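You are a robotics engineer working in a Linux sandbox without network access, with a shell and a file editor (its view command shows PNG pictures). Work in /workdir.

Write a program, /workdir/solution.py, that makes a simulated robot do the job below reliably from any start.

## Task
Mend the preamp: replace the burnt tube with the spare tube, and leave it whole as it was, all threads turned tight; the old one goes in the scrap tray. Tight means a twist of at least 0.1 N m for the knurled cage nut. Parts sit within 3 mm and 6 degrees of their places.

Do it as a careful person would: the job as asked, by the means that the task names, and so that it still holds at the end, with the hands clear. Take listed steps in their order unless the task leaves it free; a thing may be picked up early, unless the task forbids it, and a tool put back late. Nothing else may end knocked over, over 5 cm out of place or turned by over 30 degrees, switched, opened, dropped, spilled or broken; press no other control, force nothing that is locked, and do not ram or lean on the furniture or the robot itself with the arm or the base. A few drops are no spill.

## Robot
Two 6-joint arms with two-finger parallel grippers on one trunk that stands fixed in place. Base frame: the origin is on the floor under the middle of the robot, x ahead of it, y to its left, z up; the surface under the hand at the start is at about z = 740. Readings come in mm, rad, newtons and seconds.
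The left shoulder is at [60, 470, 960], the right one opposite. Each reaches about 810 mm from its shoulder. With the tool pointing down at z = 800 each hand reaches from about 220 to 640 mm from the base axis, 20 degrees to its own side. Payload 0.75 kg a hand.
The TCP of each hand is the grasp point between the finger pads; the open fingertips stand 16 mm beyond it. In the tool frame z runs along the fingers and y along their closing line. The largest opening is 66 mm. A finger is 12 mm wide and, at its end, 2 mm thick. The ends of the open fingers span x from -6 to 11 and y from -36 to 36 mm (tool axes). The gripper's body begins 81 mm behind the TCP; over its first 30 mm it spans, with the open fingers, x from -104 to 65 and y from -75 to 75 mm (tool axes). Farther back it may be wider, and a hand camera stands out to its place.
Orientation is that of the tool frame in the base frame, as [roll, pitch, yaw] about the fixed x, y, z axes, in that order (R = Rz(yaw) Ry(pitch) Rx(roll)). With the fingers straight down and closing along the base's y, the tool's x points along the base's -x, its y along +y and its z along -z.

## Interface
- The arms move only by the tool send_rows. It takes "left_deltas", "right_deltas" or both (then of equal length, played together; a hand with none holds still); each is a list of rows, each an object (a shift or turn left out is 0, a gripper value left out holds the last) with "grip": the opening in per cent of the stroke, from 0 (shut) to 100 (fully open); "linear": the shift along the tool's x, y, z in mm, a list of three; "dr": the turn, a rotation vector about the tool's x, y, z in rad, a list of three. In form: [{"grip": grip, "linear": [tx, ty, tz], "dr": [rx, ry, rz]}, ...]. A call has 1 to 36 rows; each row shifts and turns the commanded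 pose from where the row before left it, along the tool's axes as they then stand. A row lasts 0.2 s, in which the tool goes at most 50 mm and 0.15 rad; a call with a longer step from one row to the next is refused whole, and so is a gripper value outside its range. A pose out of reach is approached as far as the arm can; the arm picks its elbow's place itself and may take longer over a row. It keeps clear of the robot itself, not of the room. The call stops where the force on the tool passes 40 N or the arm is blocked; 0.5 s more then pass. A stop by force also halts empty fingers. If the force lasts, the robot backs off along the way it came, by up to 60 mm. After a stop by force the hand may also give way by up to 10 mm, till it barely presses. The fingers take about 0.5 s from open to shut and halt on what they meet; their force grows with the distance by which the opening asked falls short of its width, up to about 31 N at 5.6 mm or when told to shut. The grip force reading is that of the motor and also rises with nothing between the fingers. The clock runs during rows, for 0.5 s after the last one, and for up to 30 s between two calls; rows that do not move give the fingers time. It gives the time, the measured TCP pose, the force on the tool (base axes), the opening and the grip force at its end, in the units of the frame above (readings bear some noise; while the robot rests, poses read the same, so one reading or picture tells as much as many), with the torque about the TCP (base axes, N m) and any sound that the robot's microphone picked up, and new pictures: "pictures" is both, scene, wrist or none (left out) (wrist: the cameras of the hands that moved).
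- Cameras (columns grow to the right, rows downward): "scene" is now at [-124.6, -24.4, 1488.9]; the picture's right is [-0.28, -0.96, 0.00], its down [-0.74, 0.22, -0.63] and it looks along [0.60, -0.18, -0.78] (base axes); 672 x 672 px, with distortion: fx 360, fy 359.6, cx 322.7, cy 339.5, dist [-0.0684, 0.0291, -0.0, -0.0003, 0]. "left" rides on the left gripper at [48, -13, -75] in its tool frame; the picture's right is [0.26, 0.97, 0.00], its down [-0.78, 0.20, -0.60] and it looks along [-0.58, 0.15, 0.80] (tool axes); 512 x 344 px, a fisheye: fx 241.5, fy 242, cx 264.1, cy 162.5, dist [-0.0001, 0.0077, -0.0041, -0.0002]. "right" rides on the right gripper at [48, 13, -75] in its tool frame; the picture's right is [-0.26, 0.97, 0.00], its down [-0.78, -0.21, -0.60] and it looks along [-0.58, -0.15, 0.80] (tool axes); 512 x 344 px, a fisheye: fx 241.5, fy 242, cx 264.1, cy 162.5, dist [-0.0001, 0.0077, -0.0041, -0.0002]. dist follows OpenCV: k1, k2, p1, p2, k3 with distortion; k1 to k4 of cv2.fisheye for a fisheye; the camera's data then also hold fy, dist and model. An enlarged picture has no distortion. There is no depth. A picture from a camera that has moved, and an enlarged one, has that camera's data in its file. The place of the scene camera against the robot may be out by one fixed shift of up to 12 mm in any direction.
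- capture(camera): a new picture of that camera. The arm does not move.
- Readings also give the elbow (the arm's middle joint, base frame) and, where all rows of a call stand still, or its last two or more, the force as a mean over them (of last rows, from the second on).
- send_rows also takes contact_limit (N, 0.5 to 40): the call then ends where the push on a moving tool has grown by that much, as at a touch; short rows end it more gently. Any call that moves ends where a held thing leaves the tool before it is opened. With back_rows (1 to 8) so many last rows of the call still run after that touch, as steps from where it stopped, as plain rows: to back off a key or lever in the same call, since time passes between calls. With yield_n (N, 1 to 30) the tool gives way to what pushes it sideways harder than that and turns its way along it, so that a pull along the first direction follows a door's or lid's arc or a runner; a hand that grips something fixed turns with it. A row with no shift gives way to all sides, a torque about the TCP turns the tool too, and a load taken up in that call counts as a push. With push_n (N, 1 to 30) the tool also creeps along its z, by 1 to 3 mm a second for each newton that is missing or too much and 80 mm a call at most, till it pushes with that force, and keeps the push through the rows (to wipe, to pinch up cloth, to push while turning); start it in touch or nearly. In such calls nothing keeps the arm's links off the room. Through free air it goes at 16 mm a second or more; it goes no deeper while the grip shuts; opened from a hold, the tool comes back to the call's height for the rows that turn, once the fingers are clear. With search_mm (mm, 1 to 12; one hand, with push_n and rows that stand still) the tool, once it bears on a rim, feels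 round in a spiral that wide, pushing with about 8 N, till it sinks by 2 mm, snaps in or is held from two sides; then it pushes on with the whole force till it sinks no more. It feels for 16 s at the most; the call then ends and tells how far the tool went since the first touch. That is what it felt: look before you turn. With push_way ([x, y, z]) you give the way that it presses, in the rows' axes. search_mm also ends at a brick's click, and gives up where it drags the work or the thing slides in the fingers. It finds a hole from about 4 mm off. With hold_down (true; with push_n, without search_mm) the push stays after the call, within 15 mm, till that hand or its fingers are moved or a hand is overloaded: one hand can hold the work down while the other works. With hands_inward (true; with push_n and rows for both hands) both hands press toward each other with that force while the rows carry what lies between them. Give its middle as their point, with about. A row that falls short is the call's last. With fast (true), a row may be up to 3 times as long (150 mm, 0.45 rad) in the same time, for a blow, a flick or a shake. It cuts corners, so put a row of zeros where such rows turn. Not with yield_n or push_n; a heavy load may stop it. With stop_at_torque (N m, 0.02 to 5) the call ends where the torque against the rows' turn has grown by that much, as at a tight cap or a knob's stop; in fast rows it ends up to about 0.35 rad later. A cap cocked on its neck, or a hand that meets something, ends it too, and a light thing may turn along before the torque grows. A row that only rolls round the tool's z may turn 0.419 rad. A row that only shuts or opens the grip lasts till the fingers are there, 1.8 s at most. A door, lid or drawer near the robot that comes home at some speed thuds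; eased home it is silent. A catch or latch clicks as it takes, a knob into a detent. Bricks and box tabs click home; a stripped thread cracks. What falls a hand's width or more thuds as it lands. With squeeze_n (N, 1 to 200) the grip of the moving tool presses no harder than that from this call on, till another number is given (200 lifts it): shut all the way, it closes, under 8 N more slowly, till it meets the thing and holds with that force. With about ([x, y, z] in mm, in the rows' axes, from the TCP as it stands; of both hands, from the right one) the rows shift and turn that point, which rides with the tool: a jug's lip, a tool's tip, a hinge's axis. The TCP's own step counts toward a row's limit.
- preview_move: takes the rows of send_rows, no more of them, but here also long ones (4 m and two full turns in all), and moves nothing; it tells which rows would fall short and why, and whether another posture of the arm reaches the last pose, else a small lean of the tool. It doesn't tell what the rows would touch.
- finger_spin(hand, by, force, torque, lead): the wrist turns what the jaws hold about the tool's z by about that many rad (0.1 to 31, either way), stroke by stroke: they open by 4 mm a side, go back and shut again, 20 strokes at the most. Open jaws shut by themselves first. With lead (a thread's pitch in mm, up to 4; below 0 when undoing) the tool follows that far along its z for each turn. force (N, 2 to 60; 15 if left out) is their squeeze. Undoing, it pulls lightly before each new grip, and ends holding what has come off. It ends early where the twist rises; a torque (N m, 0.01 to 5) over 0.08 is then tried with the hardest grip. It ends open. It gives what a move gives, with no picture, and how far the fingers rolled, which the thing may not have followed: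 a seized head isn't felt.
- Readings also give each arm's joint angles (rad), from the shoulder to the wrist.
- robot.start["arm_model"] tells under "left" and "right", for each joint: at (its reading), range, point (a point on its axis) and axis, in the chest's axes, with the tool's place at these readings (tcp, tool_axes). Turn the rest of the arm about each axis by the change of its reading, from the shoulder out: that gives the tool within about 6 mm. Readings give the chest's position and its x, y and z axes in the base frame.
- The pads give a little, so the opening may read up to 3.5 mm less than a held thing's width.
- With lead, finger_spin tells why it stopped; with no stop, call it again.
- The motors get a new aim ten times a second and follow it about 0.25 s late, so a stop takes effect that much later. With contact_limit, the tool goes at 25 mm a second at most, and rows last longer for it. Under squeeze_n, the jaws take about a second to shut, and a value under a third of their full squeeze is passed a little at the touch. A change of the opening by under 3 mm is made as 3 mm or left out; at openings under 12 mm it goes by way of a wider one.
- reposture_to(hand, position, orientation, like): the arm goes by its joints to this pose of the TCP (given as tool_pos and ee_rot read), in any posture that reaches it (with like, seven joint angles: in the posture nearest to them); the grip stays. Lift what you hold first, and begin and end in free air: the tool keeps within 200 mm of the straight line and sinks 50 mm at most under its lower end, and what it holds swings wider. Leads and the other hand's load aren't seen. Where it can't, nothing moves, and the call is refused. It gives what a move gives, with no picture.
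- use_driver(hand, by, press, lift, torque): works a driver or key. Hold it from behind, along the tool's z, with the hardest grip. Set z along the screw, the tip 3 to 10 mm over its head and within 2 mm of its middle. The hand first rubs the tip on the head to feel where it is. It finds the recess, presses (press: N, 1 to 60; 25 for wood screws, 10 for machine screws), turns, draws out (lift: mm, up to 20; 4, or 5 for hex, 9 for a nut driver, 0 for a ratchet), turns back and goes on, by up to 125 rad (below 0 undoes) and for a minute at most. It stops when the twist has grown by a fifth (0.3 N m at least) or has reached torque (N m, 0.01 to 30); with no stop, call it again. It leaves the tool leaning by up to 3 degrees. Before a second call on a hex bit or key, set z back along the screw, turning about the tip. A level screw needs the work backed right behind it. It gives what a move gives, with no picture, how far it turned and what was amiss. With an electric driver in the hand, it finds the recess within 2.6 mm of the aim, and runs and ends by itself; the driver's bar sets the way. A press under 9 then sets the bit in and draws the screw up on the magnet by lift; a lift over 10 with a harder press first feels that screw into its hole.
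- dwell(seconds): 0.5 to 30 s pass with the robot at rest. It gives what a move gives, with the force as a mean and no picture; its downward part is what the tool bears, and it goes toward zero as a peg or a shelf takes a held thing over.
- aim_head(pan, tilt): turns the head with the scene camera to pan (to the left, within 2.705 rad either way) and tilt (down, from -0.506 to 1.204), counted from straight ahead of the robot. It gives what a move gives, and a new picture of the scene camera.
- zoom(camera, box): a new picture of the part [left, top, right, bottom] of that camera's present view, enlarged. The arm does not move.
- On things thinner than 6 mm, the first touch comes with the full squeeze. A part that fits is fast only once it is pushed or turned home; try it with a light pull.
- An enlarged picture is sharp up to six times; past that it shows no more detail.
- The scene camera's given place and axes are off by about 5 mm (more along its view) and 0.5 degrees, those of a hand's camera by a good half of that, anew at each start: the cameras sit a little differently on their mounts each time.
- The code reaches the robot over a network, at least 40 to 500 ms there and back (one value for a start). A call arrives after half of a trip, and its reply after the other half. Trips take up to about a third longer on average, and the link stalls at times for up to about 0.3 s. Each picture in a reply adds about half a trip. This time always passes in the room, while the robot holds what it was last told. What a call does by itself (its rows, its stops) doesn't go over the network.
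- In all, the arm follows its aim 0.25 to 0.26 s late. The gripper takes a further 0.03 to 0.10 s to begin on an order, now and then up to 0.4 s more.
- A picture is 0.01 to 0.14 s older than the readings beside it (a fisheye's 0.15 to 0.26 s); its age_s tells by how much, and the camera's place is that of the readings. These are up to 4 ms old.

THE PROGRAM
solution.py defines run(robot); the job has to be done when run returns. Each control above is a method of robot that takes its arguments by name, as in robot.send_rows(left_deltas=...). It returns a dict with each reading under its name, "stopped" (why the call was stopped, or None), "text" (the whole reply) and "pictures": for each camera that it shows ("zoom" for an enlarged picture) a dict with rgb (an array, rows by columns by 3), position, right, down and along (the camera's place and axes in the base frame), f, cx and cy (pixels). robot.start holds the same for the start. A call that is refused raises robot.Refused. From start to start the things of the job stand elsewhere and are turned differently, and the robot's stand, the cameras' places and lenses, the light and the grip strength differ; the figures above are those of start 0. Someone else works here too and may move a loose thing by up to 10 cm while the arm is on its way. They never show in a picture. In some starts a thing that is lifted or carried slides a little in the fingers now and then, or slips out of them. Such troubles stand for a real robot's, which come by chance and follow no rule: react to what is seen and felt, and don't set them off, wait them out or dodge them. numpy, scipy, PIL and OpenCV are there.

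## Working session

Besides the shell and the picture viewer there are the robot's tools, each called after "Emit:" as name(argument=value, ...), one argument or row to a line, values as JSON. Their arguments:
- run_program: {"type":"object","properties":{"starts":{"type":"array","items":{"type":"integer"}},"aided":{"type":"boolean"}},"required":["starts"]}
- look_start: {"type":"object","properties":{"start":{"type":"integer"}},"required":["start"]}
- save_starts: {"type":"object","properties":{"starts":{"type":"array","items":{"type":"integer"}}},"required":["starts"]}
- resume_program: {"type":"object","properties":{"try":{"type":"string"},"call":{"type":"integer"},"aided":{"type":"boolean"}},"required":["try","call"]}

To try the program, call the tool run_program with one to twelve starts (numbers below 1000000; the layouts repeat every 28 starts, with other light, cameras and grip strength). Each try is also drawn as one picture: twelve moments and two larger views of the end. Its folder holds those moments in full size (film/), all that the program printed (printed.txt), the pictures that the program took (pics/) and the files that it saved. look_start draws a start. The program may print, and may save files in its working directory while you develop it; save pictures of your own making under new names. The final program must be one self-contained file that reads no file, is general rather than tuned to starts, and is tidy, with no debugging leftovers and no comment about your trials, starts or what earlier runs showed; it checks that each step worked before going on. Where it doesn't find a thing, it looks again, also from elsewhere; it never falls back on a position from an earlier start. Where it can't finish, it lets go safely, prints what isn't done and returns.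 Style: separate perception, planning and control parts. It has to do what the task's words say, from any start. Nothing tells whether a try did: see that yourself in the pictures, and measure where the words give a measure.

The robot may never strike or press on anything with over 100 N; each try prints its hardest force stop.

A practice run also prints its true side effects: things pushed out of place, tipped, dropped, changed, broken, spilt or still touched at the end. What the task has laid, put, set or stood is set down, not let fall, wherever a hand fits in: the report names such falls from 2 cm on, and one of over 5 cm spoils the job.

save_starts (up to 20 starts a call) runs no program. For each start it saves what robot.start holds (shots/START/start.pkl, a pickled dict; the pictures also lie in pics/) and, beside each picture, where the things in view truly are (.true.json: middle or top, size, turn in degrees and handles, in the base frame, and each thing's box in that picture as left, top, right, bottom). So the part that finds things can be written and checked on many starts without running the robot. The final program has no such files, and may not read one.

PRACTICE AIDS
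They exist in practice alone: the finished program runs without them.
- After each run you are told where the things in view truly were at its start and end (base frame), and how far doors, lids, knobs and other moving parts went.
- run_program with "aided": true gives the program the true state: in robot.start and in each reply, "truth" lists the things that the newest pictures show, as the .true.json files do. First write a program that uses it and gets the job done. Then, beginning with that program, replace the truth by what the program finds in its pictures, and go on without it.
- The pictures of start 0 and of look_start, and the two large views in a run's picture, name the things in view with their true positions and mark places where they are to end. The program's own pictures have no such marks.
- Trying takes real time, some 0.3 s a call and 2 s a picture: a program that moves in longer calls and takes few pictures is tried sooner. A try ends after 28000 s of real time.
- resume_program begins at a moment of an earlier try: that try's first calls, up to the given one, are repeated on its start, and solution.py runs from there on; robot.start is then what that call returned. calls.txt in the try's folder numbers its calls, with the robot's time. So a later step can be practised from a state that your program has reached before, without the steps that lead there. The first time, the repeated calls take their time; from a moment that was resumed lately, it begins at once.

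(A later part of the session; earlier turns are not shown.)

```bash
cd /workdir; cat src/cc_plan.py src/bd_fallen.py; cat devrun.py inject.py c.sh l.sh
```

```text
# ======================================================================
# Planning: clearance, grasps, places and routes
# ======================================================================

PAD = np.array([2.5, 0, 8.0])


def balls(points, radius):
    return np.c_[points, np.full(len(points), radius)]


HAND_BALLS = np.vstack([
    balls(lattice((-20, 12), (-68, 68), (-84, -96), 14), 13),
    balls(lattice((28, 56), (-17, 17), (-80, -85), 14), 13),
    balls(lattice((-94, -74), (-17, 17), -102, 14), 14),
    balls(lattice((-110, -40), (-17, 17), (-118, -132), 18), 15),
    balls(lattice(0, 0, (-135, -200), 22), 48)])


def finger_balls(opening):
    """Points on both fingers, for the clearance test."""
    sections = [(15, -1.1, 8.4, 2.4), (7, -4, 10, 6), (-2, -7, 11.7, 10), (-12, -11, 13.6, 14.7), (-24, -15, 16, 20),
                (-38, -21, 29, 28), (-50, -28, 29, 29), (-68, -28, 22, 29)]
    points = [lattice((low, high), side * (opening / 2 + np.array([0, outer])), z, 12)
              for side in (-1, 1) for z, low, high, outer in sections]
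    return balls(np.vstack(points), 1.5)


def clearances(arm, postures, spheres, obstacles):
    """The least gap between the obstacles and the arm with these spheres on its tool, for each posture."""
    elbows, wrists, frames = arm.model.skeletons(postures)
    parts = np.linspace(0.1, 1, 7)[None, :, None]
    points = np.concatenate([spheres[:, :3] @ frames[:, :3, :3].transpose(0, 2, 1) + frames[:, None, :3, 3],
                             wrists[:, None] + parts * (elbows - wrists)[:, None]], 1)
    radii = np.r_[spheres[:, 3], np.full(parts.size, 42.0)]
    gaps = points[..., 2] - radii - TABLE + 4
    for thing in obstacles:
        local = carry(inv(thing.frame), points)
        near = thing.extent.distance(local) - radii < 60
        if near.any():
            closest = np.min([solid.distance(local[near]) for solid in thing.bulk], axis=0)
            gaps[near] = np.minimum(gaps[near], closest - np.broadcast_to(radii, near.shape)[near])
    return gaps.min(1)


def crowding(arm, low, high, opening, obstacles):
    """How near the open hand comes to things between each pair of postures; infinite where it would touch."""
    postures = np.vstack([low, (low + high) / 2])
    tips, body = (clearances(arm, postures, spheres, obstacles).reshape(2, -1).min(0)
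                  for spheres in (finger_balls(opening), HAND_BALLS))
    return np.where(np.minimum(tips, body) < 0, np.inf, 2 * ramp(tips, 5, 0) + 2 * ramp(body, 20, 0))


def strain(arm, postures):
    """How awkward each posture is; infinite where the arm cannot work in it."""
    limits = arm.kinematics.limits
    room = np.minimum(postures - limits[:, 0], limits[:, 1] - postures)
    cost = 1.5 * ramp(postures[:, 2], 1.15, ELBOW_EASY) ** 2 + ramp(room, 0.5, 0.1).sum(1)
    cost += 0.25 * postures[:, 3] ** 2 + 0.02 * postures[:, 5] ** 2 + 2 * ramp(postures[:, 4], 0.7, 0.3) ** 2
    cost += 2 * ramp(postures[:, 2], 2.1, 2.7)
    usable = (postures[:, 2] > ELBOW_EASY) & (room.min(1) > 0.12) & (postures[:, 4] > 0.3) & (np.abs(postures[:, 3]) < 2.2)
    return np.where(usable, cost, np.inf)


class Options:
    """Poses that a thing could be taken from or put in, each with a cost.

    rise is the straight way over them; fitting asks for a grasp with which a part can be fitted to the preamp.
    """

    def __init__(self, frames, costs=0.0, rise=45.0, fitting=False):
        self.frames = np.array(frames).reshape(-1, 4, 4)
        self.costs, self.rise, self.fitting = np.broadcast_to(costs, len(self.frames)), rise, fitting

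    def __add__(self, other):
        return Options(np.vstack([self.frames, other.frames]), np.r_[self.costs, other.costs])

    def strains(self, arm, grasp):
        """The arm's postures at the poses and over them with this grasp, and how awkward each pair is."""
        low, high = (arm.model.postures(shifted(self.frames @ grasp, Z * height)) for height in (1.5, self.rise))
        return low, high, np.where(np.abs(low - high).max(1) > 1.5, np.inf, np.maximum(strain(arm, low), strain(arm, high)))

    def best(self, arm, grasp, opening, obstacles, limit=np.inf):
        """The least cost at which the arm serves one of the poses with this grasp, and that pose."""
        if not len(self.frames):
            return np.inf, None
        low, high, costs = self.strains(arm, grasp)
        costs = costs + self.costs
        order, best = np.argsort(costs), (limit, None)
        for first in range(0, min(len(order), 400), 16):
            batch = order[first:first + 16]
            batch = batch[costs[batch] < best[0]]
            if not len(batch):
                break
            totals = costs[batch] + crowding(arm, low[batch], high[batch], opening, obstacles)
            if totals.min() < best[0]:
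                best = totals.min(), self.frames[batch[totals.argmin()]]
        return (np.inf, None) if best[1] is None else best


def pad_grasp(height, yaw, pitch, short=0.0):
    """A tool pose in a thing's frame with the pads on its upright axis."""
    return upright(Z * height, yaw, pitch) @ pose(-PAD - Z * short)


def grasps_of(thing, fitting):
    """Tool poses in the thing's frame, each with a cost; those that are not for fitting serve to get at it anywhere."""
    if isinstance(thing, Tube):
        return [(pad_grasp(height, 0, pitch * DEG, short), (abs(pitch) / 70) ** 2 + short / 2)
                for pitch in range(-100, 101, 10) for height, short in ((53, 0), (46, 0), (46, 3))]
    if isinstance(thing, Nut):
        leaning = [(pad_grasp(7, 0, side * pitch * DEG, short), 2 + pitch / 60 + short)
                   for pitch in (15, 30, 45, 60, 72) for side in (-1, 1) for short in (2.5, 4)]
        return [(upright(Z * 16, 0) @ pose(-0.5 * X), 0.0), *([] if fitting else leaning)]
    top = CAGE_TOP + 9.5 if isinstance(thing, Cage) else 10.0 if thing.on_edge else 9.0
    face = pose(thing.centre, rot(Y * np.pi / 2)) if thing.on_edge else np.eye(4)
    alongs = (0,) if fitting or isinstance(thing, Cage) else (0, -45, 45, -85, 85)
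    return [(pose(Y * along) @ face @ pad_grasp(top, yaw * DEG, pitch * DEG), ((pitch - 18) / 25) ** 2 + abs(along) / 12)
            for along in alongs for yaw in (-90, 90) for pitch in (-20, -10, 0, 10, 20, 30, 40)]


def spun(frame, turns):
    return [frame @ flat(0 * Z, turn) for turn in turns]


def likenesses(thing, frame, rise=45.0, fitting=False):
    """The poses in which the thing is just as it is at frame; a round one is best taken where the fingers close level."""
    if isinstance(thing, (Bar, Cage)):
        return Options([frame], 0.0, rise, fitting)
    frames = spun(frame, np.arctan2(frame[2, 1], frame[2, 0]) + angles(32))
    if isinstance(thing, Nut) and frame[2, 2] < 0.5 and not thing.wrong_way_up:
        frames += [each @ thing.turned(Y * np.pi) for each in frames]
    slopes = np.abs(np.array(frames)[:, 2, 1])
    return Options(np.array(frames)[slopes < 0.45], 6 * slopes[slopes < 0.45], rise, fitting)


def tray_places(tray):
    """The tube in the tray, lying or with its tip still raised."""
    frames, costs = [], []
    for tilt in np.array([2, 12, 22, 32]) * DEG:
        lowest = max(9 * np.cos(tilt), 14.5 * np.cos(tilt) - 11.5 * np.sin(tilt))
        lying = pose((-38.5, 0, TRAY_FLOOR + lowest), rot(Y * (np.pi / 2 - tilt)))
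        for turn in np.array([0, -15, 15, -30, 30]) * DEG:
            for yaw in (turn, turn + np.pi):
                frames += spun(tray.frame @ flat(0 * Z, yaw) @ lying, (0, np.pi))
                costs += [8 * tilt ** 2 + 2 * turn ** 2] * 2
    return Options(frames, costs)


def parking_places(thing, free, others, near):
    """Spots on the bare table, the better the more room they leave round the other things."""
    spots = lattice((230, 620), (-400, 760), TABLE, 30)
    spots = spots[free.distance(spots) > 30]
    outline = carry(thing.rest, thing.surface)
    height = outline[:, 2].max()
    outline = outline[ConvexHull(outline[:, :2]).vertices] * [1, 1, 0]
    outline = np.vstack([outline + part * (np.roll(outline, 1, 0) - outline) for part in (0, 0.25, 0.5, 0.75)])
    frames, costs = [], []
    for yaw in angles(12):
        points = spots[:, None] + carry(flat(8 * Z, yaw), outline)
        room = free.distance(points).min(1)
        cost = 6 * ramp(room, 55, 15) ** 2 + np.linalg.norm(spots[:, :2] - near[:2], axis=1) / 400
        for other in others:
            gap = other.extent.distance(carry(inv(other.frame), points)).min(1)
            cost += 4 * ramp(gap, other.berth + 1.4 * height, 20) ** 2
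            room = np.minimum(room, gap - 10)
        for spot, spot_cost in zip(spots[room > 15], cost[room > 15]):
            variants = spun(flat(spot, yaw) @ thing.rest, (0, np.pi) if isinstance(thing, Tube) else (0,))
            frames += variants
            costs += [spot_cost] * len(variants)
    return Options(frames, costs)


def tilted(thing, places, tilts):
    """A spread of the places with the thing let go at each of the tilts, from which it drops onto its nearest face."""
    chosen = np.argsort(places.costs)[:2400]
    chosen, options = chosen[::len(chosen) // 1200 + 1], Options([])
    for tilt in tilts:
        frames = places.frames[chosen] @ thing.turned(Y * tilt)
        frames[:, 2, 3] = TABLE - (frames[:, 2, :3] @ thing.surface.T).min(1)
        options += Options(frames, places.costs[chosen] + 3 + 6 * np.sin(tilt) ** 2 * (abs(tilt) < 1))
    return options


def mount_poses(hand, free, obstacles):
    """Tool poses at which the hand's camera sees its fingertips against bare table, the best first."""
    poses = np.array([upright(point, yaw, 25 * DEG) for point in lattice((260, 520), (-360, 560), TABLE + 130, 40)
                      for yaw in angles(8)])
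    postures = hand.model.postures(poses)
    eyes = np.array([carry(frame, hand.mount[:3, 3]) for frame in poses])
    sights = poses[:, :3, 3] + 10 * poses[:, :3, 2] - eyes
    room = free.distance(eyes + sights * (TABLE - eyes[:, 2:]) / sights[:, 2:])
    costs = strain(hand, postures) + 6 * ramp(room, 130, 30) + np.abs(postures - hand.joints).sum(1) / 6
    order = np.argsort(costs)[:60]
    gaps = clearances(hand, postures[order], np.vstack([HAND_BALLS, finger_balls(66)]), obstacles)
    return poses[order[(gaps > 55) & np.isfinite(costs[order])]]


def lookout(hands, point, obstacles):
    """The hand and the tool pose from which its camera best sees round a point, or None."""
    best = (np.inf, None)
    turns = np.array([upright(0 * Z, yaw, pitch * DEG) for yaw in angles(8) for pitch in (-25, 0, 25)])
    for hand in hands:
        poses = shifted(turns, point) @ pose(-hand.mount[:3, 3] - 320 * unit((-0.25, 0, 1)))
        postures = hand.model.postures(poses)
        slant = 1 + poses[:, 2, :3] @ unit((-0.25, 0, 1))
        costs = strain(hand, postures) + 12 * slant + np.abs(postures - hand.joints).sum(1) / 12
        costs[clearances(hand, postures, np.vstack([HAND_BALLS, finger_balls(66)]), obstacles) < 35] = np.inf
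        if costs.min() < best[0]:
            best = costs.min(), (hand, poses[costs.argmin()])
    return best[1]


class Carry:
    """One pick and place: the thing is taken as if turned by turn, with the tool at grasp in that frame."""

    def __init__(self, cost, hand, turn, grasp, goal):
        self.cost, self.hand, self.turn, self.grasp, self.goal = cost, hand, turn, grasp, goal


def plan_carry(hands, thing, goals, obstacles):
    """The cheapest way to take the thing and put it at one of the goals, or None."""
    best, starts = None, likenesses(thing, thing.frame, thing.rise if thing.bearer else 45.0)
    for hand in hands:
        for grasp, cost in grasps_of(thing, goals.fitting):
            limit = (best.cost if best else np.inf) - cost
            taking, start = starts.best(hand, grasp, thing.opening, obstacles, limit)
            if start is not None:
                putting, goal = goals.best(hand, grasp, thing.opening, obstacles, limit - taking)
                if goal is not None:
                    best = Carry(cost + taking + putting, hand, inv(thing.frame) @ start, grasp, goal)
    return best


def relay_places(hands, thing, places, goals, obstacles):
    """The places, each dearer by what it costs to carry the thing on from there to one of the goals."""
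    onward = np.full(len(places.frames), np.inf)
    for hand, (grasp, cost) in itertools.product(hands, grasps_of(thing, goals.fitting)):
        cost += goals.best(hand, grasp, thing.opening, obstacles)[0]
        if np.isfinite(cost):
            low, high, costs = places.strains(hand, grasp)
            costs += cost + 6 * ramp(-(places.frames @ grasp)[:, 2, 2], 0.75, 0.55)
            chosen = np.argsort(places.costs + 2 * costs)[:60]
            chosen = chosen[costs[chosen] < onward[chosen]]
            if len(chosen):
                costs[chosen] += crowding(hand, low[chosen], high[chosen], thing.opening, obstacles)
                onward[chosen] = np.minimum(onward[chosen], costs[chosen])
    if isinstance(thing, Tube):
        onward = np.repeat(onward.reshape(-1, 2).min(1), 2)
    usable = np.isfinite(onward)
    return Options(places.frames[usable], (places.costs + 2 * onward)[usable])


def turning_places(hands, nut, places, obstacles):
    """Places for a nut on its side, from which it can be taken by its other face and laid flat."""
    level = places.frames[:, 2, 2] > 0.99
    places = Options(places.frames[level], places.costs[level])
    sides = tilted(nut, places, (-np.pi / 2, np.pi / 2))
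    sides = relay_places(hands, nut, sides, places + tilted(nut, places, nut.topples), obstacles)
    return tilted(nut, sides, (np.pi - 0.2, np.pi, np.pi + 0.2))


def plan_route(arm, goal, obstacles, pace):
    """Postures that take the tool straight up, across in joint space, and straight down to goal."""
    spheres = np.vstack([HAND_BALLS, finger_balls(arm.opening)])
    if arm.held:
        spheres = np.vstack([spheres, balls(carry(arm.held.place, arm.held.surface), 0)])
    end = arm.solve(goal)
    if end is None:
        raise Setback(f"the {arm.side} hand cannot reach {goal[:3, 3].round()}")
    legs = []
    for posture in (arm.joints, end):
        frame, ladder = arm.model.tool(posture), {0: [posture]}
        for height in (45, 100, 170, 250):
            try:
                ladder[height] = [posture, *arm.line([shifted(frame, Z * height)], min(pace, 22), posture)]
            except Setback:
                break
        legs.append(ladder)
    best = (-np.inf, None)
    for up, down in sorted(itertools.product(*legs), key=sum):
        across = arm.arc(legs[0][up][-1], legs[1][down][-1], pace)
        gap = clearances(arm, np.array([legs[0][up][-1], *across]), spheres, obstacles).min()
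        if gap > best[0] + 2:
            best = gap, legs[0][up][1:] + across + legs[1][down][-2::-1]
        if gap > 22:
            break
    if best[0] < 2:
        raise Setback(f"the {arm.side} hand has no free way to {goal[:3, 3].round()}")
< truncated lines 292-318 >
...lour."""
    lines = [np.arange(low, high, VOXEL) for low, high in (*square(pose(point), FALL_RANGE), (TABLE + 3, TABLE + 175))]
    grid = np.stack(np.meshgrid(*lines, indexing="ij"), -1)
    columns = grid.reshape(-1, len(lines[2]), 3)
    scores = np.prod([sighting.in_front(part.shade, columns) for sighting in sightings], axis=0).reshape(grid.shape[:3])
    half, random = part.extent.high[1] - 3, np.random.default_rng(0)
    first, second = random.choice(grid.reshape(-1, 3)[np.argsort(-scores, axis=None)[:1500]], (2, 40000))
    axes = unit(second - first + random.normal(0, 1, first.shape))
    middles = first + axes * random.uniform(-half, half, (len(first), 1))
    cores = middles[:, None] + np.linspace(-half, half, 15)[:, None] * axes[:, None]
    merits = map_coordinates(scores, np.moveaxis((cores - grid[0, 0, 0]) / VOXEL, -1, 0), order=1).mean(1)
    frames = []
    for _ in range(count):
        middle, axis = middles[merits.argmax()], axes[merits.argmax()]
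        if isinstance(part, Nut):
            tilts = (0.6, np.pi / 2) if middle[2] > TABLE + 25 else (np.pi / 2,)
            turns = [rot(Z * yaw) @ rot(Y * tilt) for yaw in angles(8) for tilt in tilts] + [np.eye(3)]
        else:
            level = unit(np.cross(axis, Z))
            turns = [np.c_[level, axis, np.cross(level, axis)] @ rot(Y * tilt) for tilt in np.linspace(-1, 1, 5) * np.pi / 2]
        frames += [pose(middle, turn) @ pose(-part.centre) for turn in turns]
        merits[np.linalg.norm(middles - middle, axis=1) < 14] = 0
    return frames


def seat_guesses(part, seat):
    """Poses in which the cage or a tube may have come to rest on its seat or over it."""
    if isinstance(part, Cage):
        return [twist_pose(np.r_[Z * lift, seat[:3, :3] @ (pitch, roll, 0)], carry(seat, CAGE_TOP * Z)) @ seat
                for lift in (0, 10, 22) for pitch in (-0.08, 0, 0.08) for roll in (-0.12, 0, 0.12)]
    leaning = [rot(Z * yaw) @ rot(Y * tilt) for yaw in angles(10) for tilt in (0.25, 0.5)]
    return [seat @ pose(4 * Z, turn) for turn in (np.eye(3), *leaning)]


def fit_loose(part, frame, sightings, spread):
    """The pose near frame that suits the pictures, taken in turn, and how it lies on each."""
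    doubt, fits = np.diag(np.square(spread)), []
    for sighting in sightings:
        doubt = doubt + np.diag([1.0, 1, 1, 0, 0, 0])
        fits.append(fit_edges(sighting.view, [(part.solids, frame)], sighting.others, carry(frame, part.centre), doubt, (10, 6, 4, 3)))
        if fits[-1].holds(0.3):
            frame, doubt = fits[-1].motion @ frame, fits[-1].covariance
    return frame, fits


def pose_of_fallen(part, guesses, sightings):
    """The pose that the pictures bear out best, or None where fewer than two of them do."""
    spread = np.r_[3, 3, 3, np.full(3, part.play)]
    for keep in (4, 1):
        found = sorted((fit_loose(part, frame, sightings, spread) for frame in guesses),
                       key=lambda each: -sum(fit.merit * fit.support for fit in each[1]))[:keep]
        guesses = [frame for frame, _ in found]
    frame, fits = found[0]
    return frame if sum(fit.holds(0.55, 20) for fit in fits) >= 2 else None


def at_rest(part, frame):
    """A nut's or the bar's pose, trued to lie flat or on its side, and on a surface, where it nearly does."""
    if not part.topples:
        return frame
    axis = frame[:3, 2]
    hinge = frame[:3, 1] if isinstance(part, Bar) else unit(np.cross(Z, axis))
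    slant = wrap(np.arctan2(np.cross(Z, axis) @ hinge, axis[2]), np.pi / 2)
    if abs(slant) < 14 * DEG or isinstance(part, Nut) and frame[2, 3] < TABLE + 25:
        frame = frame @ part.turned(-slant * hinge @ frame[:3, :3])
    levels = TABLE + np.array([0, DECK, NUT_FOOT if isinstance(part, Nut) else 0])
    gap = min(levels - carry(frame, part.surface)[:, 2].min(), key=abs)
    return shifted(frame, Z * gap * (abs(gap) < 8))


def right_way_up(part, frame):
    """Of the poses in which a nut or the bar looks alike, one with its top up (on edge: its x axis), turned as it last was."""
    if not part.topples:
        return frame
    up = 0 if isinstance(part, Bar) and abs(frame[2, 0]) > 0.7 else 2
    return max((frame @ part.turned(np.pi * axis) for axis in (0 * Z, X, Y, Z)),
               key=lambda each: 2 * np.sign(each[2, up]) + each[:3, 1] @ part.last[:3, 1])
import dev
from dev import *
import time, traceback
class Logged:
    def __init__(s,r):
        s._r=r; s.start=r.start; s.Refused=r.Refused; s.n=0; s.truth={}; s.t=r.start.get('time',0); s.note(r.start)
    def note(s,r):
        seen={}
        for t in r.get('truth',[]):
            if 'centre' in t: seen.setdefault(t['name'],[]).append(t)
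        s.truth.update(seen); s.fresh=set(seen) if 'truth' in r else getattr(s,'fresh',set())
    def __getattr__(s,name):
        def f(**kw):
            t0=time.time(); r=getattr(s._r,name)(**kw); s.n+=1
            open('timing.txt','a').write(f"{s.n} {name} {time.time()-t0:.2f} {r.get('time',0)} {t0:.2f}\n")
            s.note(r)
            if 'time' in r: s.t=r['time']
            extra=[l for l in r['text'].split('\n') if not l.startswith(('left_','right_','chest','head','time','left joints','right joints')) and 'times;' not in l and 'stops so far' not in l and l!='taken' and l!=r['stopped']]
            if extra or r['stopped']: print(f'   #{s.n} {name}:',r['stopped'],extra)
            return r
        return f
ROBOT=[None]; WIDE=[]
def fmt(tw): return f"{tw[:3].round(1)} {np.degrees(tw[3:]).round(1)}"
NAMES={'cage':'tube cage','preamp':'tube preamp','right nut':'knurled cage nut','left nut':'knurled cage nut','tube':'burnt tube','leaflet':'preamp leaflet'}
OFF=[np.zeros(3)]
def versus(thing):
    """estimate minus truth (less the world offset)"""
    r=ROBOT[0]; name=NAMES.get(thing.name,thing.name); ts=r.truth.get(name)
    if not ts or thing.place is None or name not in r.fresh: return ''
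    m=thing.middle-OFF[0]; t=min(ts,key=lambda t:norm(m-t['centre']))
    tilt=np.degrees(np.arccos(np.clip(thing.frame[2,2],-1,1)))
    yaw=np.degrees(yaw_of(thing.spot if isinstance(thing,Tube) and tilt>60 else thing.frame))
    return f"[{thing.name}: est-true {(m-t['centre']).round(1)} tilt {tilt:.1f}/{t['tilt']} yaw {yaw:.1f}/{t['yaw']} true {t['centre']}]"
def strip(v):
    v=copy.copy(v); v.tones=None; return v
def instrument():
    fe=dev.fit_edges
    def fit(view,bodies,others,pivot,spread,*a,**k):
        f=fe(view,bodies,others,pivot,spread,*a,**k); n=ROBOT[0].n; who=sys._getframe(1).f_code.co_name
        if who=='fit_loose' and len(sys._getframe(1).f_locals['sightings'])>1: return f
        if who=='fitted' and sys._getframe(1).f_locals['slide']==7:
            WIDE.append(f)
            if len(WIDE)==18: b=max(WIDE,key=lambda f:f.merit); print(f'      wide n={b.count} s={b.support:.2f} {fmt(b.twist)}'); WIDE.clear()
            return f
        print(f'   fit#{n} {who} n={f.count} s={f.support:.2f} {fmt(f.twist)}')
        try:
            im=overlay(view,[(s,f.motion@fr) for s,fr in bodies],others,scale=1.5 if view.fisheye else 1)
            cv2.imwrite(f'fit{n:03}.jpg',label(im,f'{n} {who} {f.support:.2f}')[:,:,::-1])
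            v=copy.copy(view); v.tones=None; pickle.dump((v,bodies,others,pivot,spread),open(f'fit{n:03}.pkl','wb'))
        except Exception as e: print('overlay',e)
        return f
    dev.fit_edges=fit
    def wrapm(cls,name,show):
        if not hasattr(cls,name): return
        g=getattr(cls,name)
        def h(*a,**k):
            r=g(*a,**k); t=show(r,*a,**k)
            if t is not None: print(f'  #{ROBOT[0].n} t{ROBOT[0].t:.0f} {name} {t}')
            return r
        setattr(cls,name,h)
    def pre(r,b):
        t=ROBOT[0].truth.get('burnt tube')
        if r and t and not OFF[0].any(): OFF[0]=np.r_[b.preamp.frame[:2,3]-t[0]['centre'][:2],0]
        return f"{r} {b.preamp.frame[:3,3] if r else ''} yaw {np.degrees(yaw_of(b.preamp.frame)) if r else 0:.2f} offset {OFF[0]} fix {fmt(twist_between(b.wide.frame,b.scene_fix@b.wide.frame))}"
    wrapm(Bench,'find_preamp',pre)
    wrapm(Bench,'find_leaflet',lambda r,b: versus(b.leaflet))
    wrapm(Bench,'search',lambda r,b,t,*a,**k: f'{t.name} {r} {versus(t)}')
    wrapm(Bench,'find_fallen',lambda r,b,t,*a: f'{t.name} {r} askew {t.askew} edge {t.on_edge} {carry(inv(b.preamp.frame),t.middle).round() if t.known else ""} {versus(t)}')
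    wrapm(Bench,'find_in_tray',lambda r,b,h,t: f'{r} {carry(inv(b.tray.frame),t.middle).round() if t.known else ""} {versus(t)}')
    def sm(r,sh,marks,area,yaws,level=TABLE,**k):
        if level!=TABLE:
            pickle.dump((strip(sh.view),r),open(f'tray{ROBOT[0].n:03}.pkl','wb')); return f'{r[0][0]:.2f}'
    wrapm(Shades,'matches',sm)
    wrapm(Bench,'locate_askew',lambda r,b,h,t: f'{r} {versus(t)}')
    wrapm(dev,'fit_loose',lambda r,p,f,S,sp: None if len(S)>1 else f'{r[1][0].support:.2f}/{r[1][0].count} {fmt(r[1][0].twist)}')
    pf=dev.pose_of_fallen
    def pof(part,g,S):
        f=pf(part,g,S); n=ROBOT[0].n
        try:
            print(f'  #{n} pose_of_fallen',None if f is None else [f'{x.support:.2f}/{x.count}' for x in dev.fit_loose(part,f,S,np.r_[3,3,3,.1,.1,.1])[1]])
            pickle.dump((copy.copy(part).__class__,g,[(strip(x.view),x.others) for x in S],f),open(f'fallen{n:03}.pkl','wb'))
        except Exception as e: print('pof',e)
        return f
    dev.pose_of_fallen=pof
    wrapm(Bench,'locate',lambda r,b,h,t,*a,**k: f'{r} {versus(t)}')
    wrapm(Bench,'measure_hold',lambda r,b,h,*a,**k: f'{r} open {h.opening} {versus(h.held)}')
    wrapm(Bench,'measure_seat',lambda r,b,h,p: f'{None if r is None else fmt(r)} {versus(p)}')
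    wrapm(Arm,'settle',lambda r,*a,**k: fmt(r))
    wrapm(Arm,'press',lambda r,h,f,*a,**k: f'{f} -> {r:.1f} open {h.opening} F {h.force}')
    wrapm(Arm,'feel_in',lambda r,h: f'open {h.opening} pos {h.position}')
    wrapm(Arm,'roll',lambda r,h,a,*b,**k: f'{a:.2f} -> {h.wrist:.2f} open {h.opening} T {h.torque@h.frame[:3,2]:.2f} pos {h.position}')
    wrapm(Arm,'glide',lambda r,h,*g,**k: f'{r} miss {fmt(h.miss(h.within_reach(g[-1])))} F {h.force}')
    wrapm(Worker,'go',lambda r,w,h,g,*a,**k: f'{h.side} {g[:3,3].round()} miss {fmt(h.miss(h.within_reach(g)))} q {h.joints}')
    def sp(c,th):
        if c is None: return 'NONE'
        def d(f):
            t=f@c.grasp; q=c.hand.model.postures(t[None])[0]
            return f"{t[:3,3].round()} lean {np.degrees(np.arccos(min(1,-t[2,2]))):.0f} az {np.degrees(np.arctan2(-t[1,2],-t[0,2])):.0f} cam{'up' if t[2,0]>0 else 'dn'} e{q[2]:.1f} r{q[3]:.1f}"
        return f"{th.name} {c.hand.side[0]} {c.cost:.1f}: {d(th.frame@c.turn)} -> {d(c.goal)}"
    wrapm(dev,'plan_carry',lambda r,h,th,*a,**k: sp(r,th))
    wrapm(Arm,'wind',lambda r,h,a: f'{h.wrist:.2f} T {r:.3f} open {h.opening} sq {h.squeeze} pos {h.position}')
    wrapm(Worker,'press_home',lambda r,w,h,p: f'{r} {fmt(twist_between(w.bench.preamp.frame@p,h.held.frame))}')
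    wrapm(Worker,'swing_in',lambda r,w,h,p: f'{r} {h.position}')
    wrapm(Worker,'clasp',lambda r,w,h,t: f'open {h.opening} sq {h.squeeze} {versus(t)}')
    wrapm(dev,'mottle',lambda r,*a: f'{r:.2f}')
    def stepwrap(name):
        g=getattr(Job,name)
        def h(w,*a):
            print('=====',name,*[x.name for x in a]); checkpoint(w,f'{ROBOT[0].n:03}') if name!='find_fallen' else None
            return g(w,*a)
        setattr(Job,name,h)
    for name in ('orient','find_fallen','remove','scrap','fit','fasten','recover','leave'): stepwrap(name)
def checkpoint(w,tag):
    link=w.link; r=link.robot; rep=link.reply; link.robot=None; link.reply=None
    pickle.dump((r.n,w,OFF[0]),open(f'ck_{tag}.pkl','wb')); link.robot=r; link.reply=rep
    print('CHECKPOINT',tag,'call',r.n,'t',r.t)
def begin(robot,path=None):
    robot=ROBOT[0]=Logged(robot); instrument()
    if isinstance(path,(list,tuple)):
        now=np.array([np.array(robot.start[s+'_joint angles'],float)[JOINTS] for s in ('left','right')])
        path=min(path,key=lambda p:norm(np.array([h.joints for h in pickle.load(open('/workdir/runs/'+p,'rb'))[1].hands])-now)); print('RESUMED',path)
    if path is None: return robot,getattr(dev,'Job',Worker)(robot)
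    robot.n,w,OFF[0]=pickle.load(open('/workdir/runs/'+path,'rb')); w.link.robot=robot; w.link.reply=robot.start; w.link.moving=True
    w.__class__=getattr(dev,'Job',Worker)
    return robot,w
def go(robot,ck=None,body=None):
    out=sys.stdout; sys.stdout=open('log.txt','w',buffering=1)
    try:
        robot,w=begin(robot,ck)
        if body: body(robot,w)
        else: w.work(); w.leave()
    except BaseException:
        traceback.print_exc(file=sys.stdout); print('CRASH',traceback.format_exc()[-600:],file=out)
    sys.stdout.close(); sys.stdout=out
    print(*[l[24:90] for l in open('log.txt').read().split('\n') if l.startswith('Setback')][:6],sep='\n')
    print('LEFT',len(w.steps_left()))
def tshow(*names):
    for n in names:
        for t in ROBOT[0].truth.get(n,[]): print('   truth',n,t['centre'],t['yaw'],t['tilt'],t['foot_top_z'],'' if n in ROBOT[0].fresh else 'OLD')
from devrun import *
def injecting(robot,chance,table_chance):
    """Lets things slip 30-48 mm into a lift, each at most once from the preamp and once from the table."""
    rng=np.random.default_rng(int(abs(robot.start['left_tool_pos'][0])*1000+abs(robot.start['right_tool_pos'][1])*77)); done=set()
    def slip(hand,thing,z0):
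        h=rng.uniform(30,48); hand.glide(shifted(hand.frame,Z*(z0+h-thing.middle[2])),pace=8)
        hand.held=None; thing.lose(fallen=True); hand.grip(thing.width+rng.uniform(4,7),rest=3); hand.grip(0)
        print('INJECTED',thing.name,round(h)); raise Setback(f'the {thing.name} has been dropped on purpose')
    take,unscrew=Worker.take,Worker.unscrew
    def take2(w,thing,plan):
        key=(thing.name,thing.bearer is None); z0=thing.middle[2]; new=key not in done; done.add(key)
        if not (new and rng.random()<(table_chance if key[1] else chance)): return take(w,thing,plan)
        rise=thing.rise; thing.rise=28.0
        try: take(w,thing,plan)
        finally: thing.rise=rise
        slip(plan.hand,thing,z0)
    def unscrew2(w,nut):
        key=(nut.name,False); new=key not in done; done.add(key); unscrew(w,nut)
        if new and rng.random()<chance: slip(nut.bearer,nut,TABLE+NUT_FOOT+6+4)
    Worker.take,Worker.unscrew=take2,unscrew2
#!/bin/bash
# c.sh RUN [drop-regex] [width]
grep -vE "CHECKPOINT|${2:-zzzz}" runs/$1*/log.txt | sed 's/; the commanded pose is now the measured one//; s/ (the readings are from after the stop)//; s/  */ /g' | cut -c1-${3:-170}
#!/bin/bash
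# l.sh RUN from to [pattern to drop]
f=$(ls runs/$1*/log.txt 2>/dev/null || ls runs/$1*/printed.txt)
awk -v a=$2 -v b=$3 '{ if (match($0,/#[0-9]+/)) n=substr($0,RSTART+1,RLENGTH-1)+0; if (n>=a && n<=b) print }' $f | grep -vE "CHECKPOINT|${4:-zzzz}" | sed 's/; the commanded pose is now the measured one//; s/ (the readings are from after the stop)//; s/  */ /g' | cut -c1-${W:-200}
```

```bash
cd /workdir; ls runs | grep 044; W=150 ./l.sh 044_start93 520 575 "fit#"
```

```text
044_start68
044_start69
044_start84
044_start85
044_start86
044_start87
044_start88
044_start89
044_start90
044_start91
044_start92
044_start93
 wide n=53 s=0.81 [ 0.8 -2. 3.1] [5.1 2.5 0.2]
 #521 t748 measure_hold True open 19.0 [right nut: est-true [-0.4 -0.6 1.1] tilt 1.5/1 yaw 111.6/98.0 true [456.0, 23.0, 895.0]]
 #529 t756 settle [-0.2 0.7 -1.1] [-0.5 -0.4 0.3]
 #530 t757 glide True miss [-0.8 -0.8 -4.8] [ 0.6 0.4 -0.2] F [ 23.7 -26.3 2.7]
 #531 t758 press [-0. -0. -6.5] -> 1.6 open 18.7 F [ 6. -7.2 16. ]
 #532 send_rows: stopped in row 21 (left hand): the torque grew by the amount asked []
 #532 t766 roll -5.60 -> -1.56 open 18.7 T 0.10 pos [457.47 25.78 892.22]
 #533 t768 roll -1.24 -> -2.78 open 18.2 T -0.06 pos [456.82 27.18 891.53]
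 #534 t769 press [0. 0. 3.] -> 3.6 open 18.5 F [ 1. -0.8 -11.9]
 #535 t771 press [0. 0. 3.] -> 1.1 open 18.2 F [ -2.4 3.5 -18.8]
 #536 t772 press [0. 0. 4.5] -> 0.4 open 18.2 F [ -7. 10.6 -23.2]
 #537 t773 glide True miss [ 1.4 -0.4 -3.6] [-0.7 0.2 -0.3] F [-0.7 -0.6 8.8]
 #538 t777 roll 5.57 -> 2.79 open 29.3 T 0.03 pos [453.64 27.65 894.1 ]
 #546 t784 settle [0.4 0.2 2.7] [ 0.7 0.5 -0.2]
 #547 t785 clasp open 18.5 sq 30.0 [right nut: est-true [ 0.2 -0.2 0.1] tilt 0.0/0 yaw -0.8/152.0 true [455.0, 23.0, 886.0]]
 #548 t789 roll -5.61 -> -2.79 open 18.2 T 0.00 pos [456.5 27.19 892.45]
 #549 t793 roll 5.59 -> 2.79 open 29.3 T 0.02 pos [455.67 28.26 894.26]
 #551 t794 settle [ 0.3 0.1 -0.5] [ 1. 1. -0.1]
 #552 t796 clasp open 18.5 sq 29.8 [right nut: est-true [0.9 0. 0.2] tilt 0.0/0 yaw -1.1/-174.0 true [453.0, 23.0, 885.0]]
 #553 t801 roll -5.60 -> -2.79 open 18.2 T -0.03 pos [455.13 27.35 893.31]
 #554 t804 roll 5.59 -> 2.79 open 29.3 T 0.01 pos [455.11 28.61 893.11]
 #556 t805 settle [-0.1 -0.2 0.4] [ 1.2 1.1 -0.1]
 #557 t807 clasp open 18.5 sq 29.7 [right nut: est-true [0.8 0.2 0.3] tilt 0.0/0 yaw -1.5/-138.0 true [452.0, 23.0, 884.0]]
 #558 t813 roll -5.60 -> -2.79 open 18.2 T 0.01 pos [452.9 27.53 892.17]
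 #559 send_rows: stopped in row 16 (left hand): the arm was blocked (hand on something outside) []
 #559 t816 roll 5.59 -> 1.85 open 33.1 T -1.00 pos [460.36 33.46 891.58]
Setback while trying to screw the right nut tight: the preamp is not where it was.
===== recover
 #563 t825 go left [ 250. 550. 1080.] miss [-20. -2.1 -13.6] [-1.8 0.2 2.7] q [-0.35 -0.47 1.9 -0.02 1.65 -0.4 ]
 #567 t827 find_preamp True [412.05 100.74 740. ] yaw 29.77 offset [3.4 3.54 0. ] fix [1.1 2.7 5.3] [-0.2 0.1 0. ]
===== fasten right nut
 #569 t834 go left [455. 26. 948.] miss [ 2.9 -4.3 12.7] [-0.9 -0.5 0.7] q [0.86 0.78 0.77 0.02 1.39 2.78]
 #572 t836 glide True miss [-1.4 1.2 5.6] [-0.1 0. 0.2] F [-20.8 23.3 -4.9]
 #575 t839 glide True miss [0.2 0.9 2.3] [-0.1 -0.1 0.1] F [-15.7 19.1 1.1]
```

```bash
cd /workdir; grep -nE "=====|Setback|INJECT|stopped|force" runs/044_start88/log.txt | cut -c1-150 | head -60
```

```text
1:===== orient
30:===== remove right nut
81:===== remove left nut
134:===== remove cage
148:INJECTED cage 41
149:Setback while trying to take the cage off: the cage has been dropped on purpose.
150:===== recover
155:===== find_fallen cage
162:===== remove cage
187:===== remove clamp bar
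206:===== scrap
239:===== fit spare tube
253:Setback while trying to fit the spare tube: the spare tube is not between the fingers.
254:===== recover
259:===== fit spare tube
270:Setback while trying to fit the spare tube: the spare tube is not between the fingers.
271:===== recover
276:===== fit spare tube
287:Setback while trying to fit the spare tube: the spare tube is not between the fingers.
288:===== recover
293:===== fit spare tube
304:Setback while trying to fit the spare tube: the spare tube is not between the fingers.
305:===== recover
310:===== fit spare tube
321:Setback while trying to fit the spare tube: the spare tube is not between the fingers.
322:===== recover
327:===== fit spare tube
338:Setback while trying to fit the spare tube: the spare tube is not between the fingers.
339:===== leave
```

```bash
cd /workdir; sed -n 239,272p runs/044_start88/log.txt | cut -c1-210; ls runs/044_start88/ | head -20; ls runs/044_start88/pics | tail -20
```

```text
===== fit spare tube
CHECKPOINT 278 call 278 t 445.6
  #279 t446 plan_carry spare tube l 3.4: [481. 283. 761.] lean 23 az 177 camdn e1.9 r-0.5 -> [388.  59. 845.] lean 70 az -180 camup e1.7 r-1.6
  #281 t454 go right [ 250. -550. 1080.] miss [ 0.3 -0.7 -1.6] [-0.1  0.4 -0.1] q [-0.39 -0.48  1.97  0.01  1.65 -0.44]
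  #282 t458 go left [481. 283. 816.] miss [1.2 0.3 2.2] [ 0.2 -0.5  0.1] q [ 0.47  0.44  1.9  -0.3   0.46  0.72]
   fit#284 lay_by_picture n=124 s=0.38 [-1.9 -0.   0.3] [ 0.1  0.7 -4.8]
   fit#284 lay_by_picture n=125 s=0.43 [-12.5   0.4  -1. ] [-0.   0.4 -3. ]
   fit#284 register n=124 s=0.47 [-0.7  0.1 -0.5] [ 0.   0.  -0.2]
  #284 t459 locate True [spare tube: est-true [-37.9  -0.4  -0.4] tilt 92.5/93 yaw -178.6/82.0 true [543.0, 279.0, 754.0]]
  #285 t461 glide True miss [ 0.9  1.3 -0.2] [-0.1 -0.1  0.2] F [-10.9   6.    4.2]
   fit#287 register n=132 s=0.41 [-0.7  0.2  0.4] [ 0.   0.  -1.1]
  #287 t462 locate True [spare tube: est-true [-38.   -0.3  -0.4] tilt 92.5/93 yaw -179.7/82.0 true [543.0, 279.0, 754.0]]
  #288 t464 glide True miss [-0.  -0.6  1. ] [-0.  -0.1 -0.4] F [ 2.7 -2.2  5.1]
  #288 t464 settle [-0.  -0.6  1. ] [-0.  -0.1 -0.4]
Setback while trying to fit the spare tube: the spare tube is not between the fingers.
===== recover
CHECKPOINT 289 call 289 t 465.2
  #291 t471 go left [ 250.  550. 1080.] miss [-2.  -0.4 -0.9] [-0.2  0.7  0.1] q [-0.39 -0.47  1.96  0.02  1.64 -0.34]
   fit#295 find_preamp n=887 s=0.67 [ 1.3  0.3 -1.1] [-0.  -0.1  0.1]
  #295 t473 find_preamp True [397.47  60.19 740.  ] yaw 0.11 offset [-9.84 -0.04  0.  ] fix [-4.9 -3.5 -0. ] [ 0.3 -0.4 -0. ]
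===== fit spare tube
CHECKPOINT 295 call 295 t 473.3
  #296 t473 plan_carry spare tube l 3.1: [477. 279. 761.] lean 43 az -180 camdn e2.1 r-2.0 -> [390.  60. 848.] lean 50 az -180 camup e1.7 r-1.2
  #298 t481 go left [477. 279. 816.] miss [ 2.3  2.9 -0.6] [ 0.4 -0.3 -0.1] q [ 0.59  0.41  2.11 -1.62  0.37  2.16]
   fit#300 register n=131 s=0.51 [-0.1 -0.9  0.6] [-0.1  0.  -1.6]
  #300 t482 locate True [spare tube: est-true [-38.1  -0.5  -0.4] tilt 92.5/93 yaw 178.8/82.0 true [543.0, 279.0, 754.0]]
  #301 t484 glide True miss [2.3 1.2 0.7] [ 0.1 -0.2  0.1] F [ 1.9 -2.   3.9]
   fit#303 register n=108 s=0.37 [-0.7 -0.6  0.2] [0.  0.1 1.3]
  #303 t485 locate True [spare tube: est-true [-38.4  -0.8  -0.4] tilt 92.5/93 yaw -179.9/82.0 true [543.0, 279.0, 754.0]]
  #304 t487 glide True miss [1.5 0.2 0.6] [ 0.  -0.   0.3] F [-8.3  6.3  6.9]
  #305 t488 settle [-0.1  0.1 -0.7] [0.2 0.6 0. ]
Setback while trying to fit the spare tube: the spare tube is not between the fingers.
===== recover
CHECKPOINT 306 call 306 t 489.4
calls.txt
ck_002.pkl
ck_040.pkl
ck_105.pkl
ck_163.pkl
ck_180.pkl
ck_196.pkl
ck_221.pkl
ck_244.pkl
ck_278.pkl
ck_289.pkl
ck_295.pkl
ck_306.pkl
ck_312.pkl
ck_325.pkl
ck_331.pkl
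ck_342.pkl
ck_348.pkl
ck_358.pkl
ck_364.pkl
385_zoom.json
385_zoom.png
386_scene.json
386_scene.png
390_zoom.json
390_zoom.png
393_zoom.json
393_zoom.png
398_scene.json
398_scene.png
400_scene.json
400_scene.png
401_zoom.json
401_zoom.png
402_scene.json
402_scene.png
406_zoom.json
406_zoom.png
409_zoom.json
409_zoom.png
```

```bash
cd /workdir; grep -n "spare" runs/044_start88/log.txt | head -12 | cut -c1-200; ls runs/044_start88/fit*.jpg | head -30 | xargs -n1 basename | tr '\n' ' '; cat f.py; python f.py 044_start88 3 500 284 287 300; cat src/bc_find.py
```

```text
14:  #13 t10 search spare tube True [spare tube: est-true [-36.7   3.3  -0.4] tilt 92.5/93 yaw 176.7/82.0 true [543.0, 279.0, 754.0]]
239:===== fit spare tube
241:  #279 t446 plan_carry spare tube l 3.4: [481. 283. 761.] lean 23 az 177 camdn e1.9 r-0.5 -> [388.  59. 845.] lean 70 az -180 camup e1.7 r-1.6
247:  #284 t459 locate True [spare tube: est-true [-37.9  -0.4  -0.4] tilt 92.5/93 yaw -178.6/82.0 true [543.0, 279.0, 754.0]]
250:  #287 t462 locate True [spare tube: est-true [-38.   -0.3  -0.4] tilt 92.5/93 yaw -179.7/82.0 true [543.0, 279.0, 754.0]]
253:Setback while trying to fit the spare tube: the spare tube is not between the fingers.
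259:===== fit spare tube
261:  #296 t473 plan_carry spare tube l 3.1: [477. 279. 761.] lean 43 az -180 camdn e2.1 r-2.0 -> [390.  60. 848.] lean 50 az -180 camup e1.7 r-1.2
264:  #300 t482 locate True [spare tube: est-true [-38.1  -0.5  -0.4] tilt 92.5/93 yaw 178.8/82.0 true [543.0, 279.0, 754.0]]
267:  #303 t485 locate True [spare tube: est-true [-38.4  -0.8  -0.4] tilt 92.5/93 yaw -179.9/82.0 true [543.0, 279.0, 754.0]]
270:Setback while trying to fit the spare tube: the spare tube is not between the fingers.
276:===== fit spare tube
fit008.jpg fit011.jpg fit012.jpg fit013.jpg fit020.jpg fit023.jpg fit026.jpg fit034.jpg fit037.jpg fit040.jpg fit044.jpg fit047.jpg fit056.jpg fit064.jpg fit071.jpg fit081.jpg fit086.jpg fit091.jpg fit097.jpg fit101.jpg fit110.jpg fit113.jpg fit121.jpg fit128.jpg fit133.jpg fit138.jpg fit143.jpg fit148.jpg fit155.jpg fit159.jpg import sys,glob,os
from PIL import Image
# python f.py RUN cols size n n n
run=glob.glob(f'/workdir/runs/{sys.argv[1]}*')[0]; cols=int(sys.argv[2]); S=int(sys.argv[3])
ims=[Image.open(f'{run}/fit{int(n):03}.jpg') for n in sys.argv[4:] if os.path.exists(f'{run}/fit{int(n):03}.jpg')]
ims=[i.resize((S,int(i.height*S/i.width)),Image.LANCZOS) for i in ims]; H=max(i.height for i in ims)
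M=Image.new('RGB',(S*cols,H*(-(-len(ims)//cols))))
for k,i in enumerate(ims): M.paste(i,(k%cols*S,k//cols*H))
M.save('/workdir/pics/m.png')


# ======================================================================
# Perception: finding things by their colours
# ======================================================================

BENCH = (120.0, 860.0), (-480.0, 820.0)


def level_grid(area, level, cell):
    xs, ys = (np.arange(low, high + cell, cell) for low, high in area)
    return np.stack(np.meshgrid(xs, ys, [level], indexing="ij"), -1)[:, :, 0]


class Shades:
    """How much each pixel looks like each kind of surface (0 to 1), judged against the table's colour."""

    def __init__(self, view, covers=(), table=None):
        self.view = view
        self.pixels = np.stack(np.meshgrid(np.arange(0, view.width, 4), np.arange(0, view.height, 4)), -1) + 1.5
        self.rays = view.rays(self.pixels.reshape(-1, 2))
        ground = view.on_level(self.pixels, TABLE)
        bench = self.cover(covers) & (self.rays[:, 2].reshape(ground.shape[:2]) < -0.2)
        for axis, (low, high) in enumerate(BENCH):
            bench &= (ground[..., axis] > low) & (ground[..., axis] < high)
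        colours = 255 * view.tones ** 2 + 2
        self.table = self._table_colour(view.sample(self.pixels, colours)[bench]) if table is None else table
        red, light, blue = (colours / self.table).transpose(2, 0, 1)
        green, blue = light / red, blue / light
        cool = green * blue
        self.maps = {
            "dark": ramp(light, 0.55, 0.36) * ramp(cool, 0.85, 1.1),
            "dim": ramp(light, 0.72, 0.5),
            "red": ramp(green, 0.8, 0.66),
            "gold": ramp(blue / green, 0.88, 0.72) * ramp(green, 0.6, 0.7) * ramp(light, 0.15, 0.3),
            "teal": ramp(green, 1.1, 1.35),
            "pale": ramp(cool, 1.1, 1.3) * ramp(light, 0.4, 0.7),
            "paper": ramp(cool, 1.12, 1.3) * ramp(green, 1.0, 1.1),
            "brown": ramp(green, 0.98, 0.9) * ramp(green, 0.7, 0.8) * ramp(light, 0.95, 0.8),
            "wood": (ramp(light, 0.3, 0.45) * ramp(green, 0.76, 0.84) * ramp(green, 1.28, 1.2)
                     * ramp(blue, 0.72, 0.82) * ramp(blue, 1.4, 1.28))}

    def cover(self, bodies):
        """Leaves out of account what these bodies hide."""
        seen = np.isinf(cast(self.view.eye, self.rays, bodies)[0]).reshape(self.pixels.shape[:2])
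        seen &= self.view.shows(self.pixels, 1)
        self.seen = cv2.resize(seen.astype(np.float32), (self.view.width, self.view.height))
        return seen

    def share_seen(self, marks, spot):
        pixels = self.view.project(carry(spot, np.vstack([points for _, points in marks])))[None]
        return float((self.view.sample(pixels, self.seen) * self.view.shows(pixels, 1)).mean())

    @staticmethod
    def _table_colour(colours):
        red, green, blue = colours.T
        woody = colours[(green > 0.62 * red) & (green < 0.93 * red) & (blue > 0.35 * red) & (blue < 0.74 * red) & (red > 60)]
        if len(woody) < 30:
            woody = colours if len(colours) else (255 * WOOD[None] ** 2).astype(np.float32)
        return np.median(woody[woody[:, 0] >= np.median(woody[:, 0])], axis=0)

    def at(self, shade, points, unseen=0.5):
        """The shade where the points show; a shade's name may begin with 'not'."""
        pixels = self.view.project(points)
        value = self.view.sample(pixels, self.maps[shade.removeprefix("not ")])
        seen = self.view.sample(pixels, self.seen) * self.view.shows(pixels, 1)
        return seen * (1 - value if shade.startswith("not ") else value) + (1 - seen) * unseen

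    def score(self, marks, spot):
        """How well the marks fit at one spot (0 to 1)."""
        shares = [self.at(shade, carry(spot, points)[None], 0.6).mean() for shade, points in marks]
        return float(np.prod(shares)) ** (1 / len(marks))

    def matches(self, marks, area, yaws, level=TABLE, cell=3.0, count=3):
        """The spots in the area where the marks fit best, each with its score (0 to 1)."""
        pad = int(max(np.linalg.norm(points[:, :2], axis=1).max() for _, points in marks) / cell) + 2
        wide = [(low - pad * cell, high + pad * cell) for low, high in area]
        plans = [self.at(shade, level_grid(wide, level + points[0, 2], cell), 0.4).astype(np.float32)
                 for shade, points in marks]
        scores = np.ones((len(yaws), plans[0].shape[0] - 2 * pad, plans[0].shape[1] - 2 * pad), np.float32)
        for score, yaw in zip(scores, yaws):
            for plan, (_, points) in zip(plans, marks):
                kernel = np.zeros((2 * pad + 1, 2 * pad + 1), np.float32)
                cells = np.round(points @ rot(Z * yaw).T / cell).astype(int) + pad
                np.add.at(kernel, (cells[:, 0], cells[:, 1]), 1 / len(points))
                score *= np.maximum(cv2.matchTemplate(plan, kernel, cv2.TM_CCORR), 0)
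        found, near = [], int(30 / cell)
        for _ in range(count):
            turn, row, column = np.unravel_index(scores.argmax(), scores.shape)
            spot = flat((area[0][0] + row * cell, area[1][0] + column * cell, level), yaws[turn])
            found.append((float(scores.max()) ** (1 / len(marks)), spot))
            alike = np.abs(wrap(np.array(yaws) - yaws[turn])) < np.pi / 2
            scores[alike, max(row - near, 0):row + near, max(column - near, 0):column + near] = 0
        return found


def square(spot, half):
    return [(middle - half, middle + half) for middle in spot[:2, 3]]


def yaws_of(thing, step=9 * DEG):
    return np.arange(0, thing.period + 1e-6 - step / 2, step) if thing.period else [0.0]


def lay_by_picture(thing, spots, shades, others):
    """Lays a thing near that one of the spots where the picture bears it out best; tells how well edges and marks do."""
    found = []
    for spot in spots:
        thing.lay(spot)
        start = search_level(shades.view, [thing.body], others, thing.middle, 15, 0.27 if thing.period else 0)
        fit = fit_edges(shades.view, [thing.body], others, thing.middle, (8, 8, 2, 0.02, 0.02, 0.15), (6, 4, 3), start=start)
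        spot = fit.motion @ thing.spot
        found.append((fit.support * fit.holds(0), shades.score(thing.marks, spot), spot))
    support, score, spot = max(found, key=lambda each: each[0] * each[1] ** 2)
    thing.lay(spot)
    return support, score


class FreeTable:
    """How far each point of the table is from its rim and from anything that is not bare wood."""

    CELL = 4.0

    def __init__(self):
        self.grid = level_grid(BENCH, TABLE, self.CELL)
        self.top, self.bare, self.room = np.zeros((3, *self.grid.shape[:2]), np.float32)

    def cells(self, points):
        cells = np.round((points[..., :2] - [BENCH[0][0], BENCH[1][0]]) / self.CELL).astype(np.int32)
        return np.clip(cells, 0, np.array(self.room.shape, np.int32) - 1)

    def span(self, cells):
        return cv2.fillConvexPoly(np.zeros(self.room.shape, np.uint8), cv2.convexHull(cells[:, ::-1].astype(np.int32)), 1)

    def find_top(self, shades, footing):
        """The table's top spans the largest even patch of wood, the points that things stand on, and the patches between."""
        light = cv2.GaussianBlur(np.log(shades.view.sample(shades.view.project(self.grid)) + 0.05), (0, 0), 1)
        step = np.linalg.norm(np.gradient(light, axis=(0, 1)), axis=(0, 3))
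        even = ((shades.at("wood", self.grid, unseen=0) > 0.5) & (step < 0.03)).astype(np.uint8)
        count, labels = cv2.connectedComponents(cv2.erode(even, np.ones((3, 3))), connectivity=4)
        if count < 2:
            raise Setback("the table does not show")
        largest = 1 + np.bincount(labels.ravel())[1:].argmax()
        sure = np.vstack([np.argwhere(labels == largest), self.cells(footing)])
        within = np.flatnonzero(np.bincount(labels[(self.span(sure) > 0) & (labels > 0)]) > 20)
        self.top = self.span(np.vstack([sure, np.argwhere(np.isin(labels, within))]))

    def update(self, shades, footing):
        if not self.top.any():
            self.find_top(shades, footing)
        self.bare = shades.at("wood", self.grid, unseen=self.bare) * self.top
        bare = cv2.morphologyEx((self.bare > 0.5).astype(np.uint8), cv2.MORPH_CLOSE, np.ones((2, 2), np.uint8))
        bare[[0, -1], :], bare[:, [0, -1]] = 0, 0
        self.room = cv2.distanceTransform(bare, cv2.DIST_L2, 5) * self.CELL

    def distance(self, points):
        cells = self.cells(points)
        return self.room[cells[..., 0], cells[..., 1]]


def mottle(view, tube):
    """How uneven a tube's dome looks: a sound one mirrors the room, a burnt one is an even milky white."""
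    sight = unit(carry(tube.frame, 63 * Z) - view.eye)
    side = unit(np.cross(sight, X))
    disc = patch((-8, 8), (-8, 8), 0, 0.8)
    disc = disc[np.linalg.norm(disc, axis=1) < 8]
    points = carry(tube.frame, 66 * Z) + disc[:, :1] * side + disc[:, 1:2] * np.cross(sight, side)
    light = view.sample(view.project(points)[None]).mean(-1) ** 2
    return float(np.subtract(*np.percentile(light, [80, 20])) / (np.median(light) + 0.02))
```

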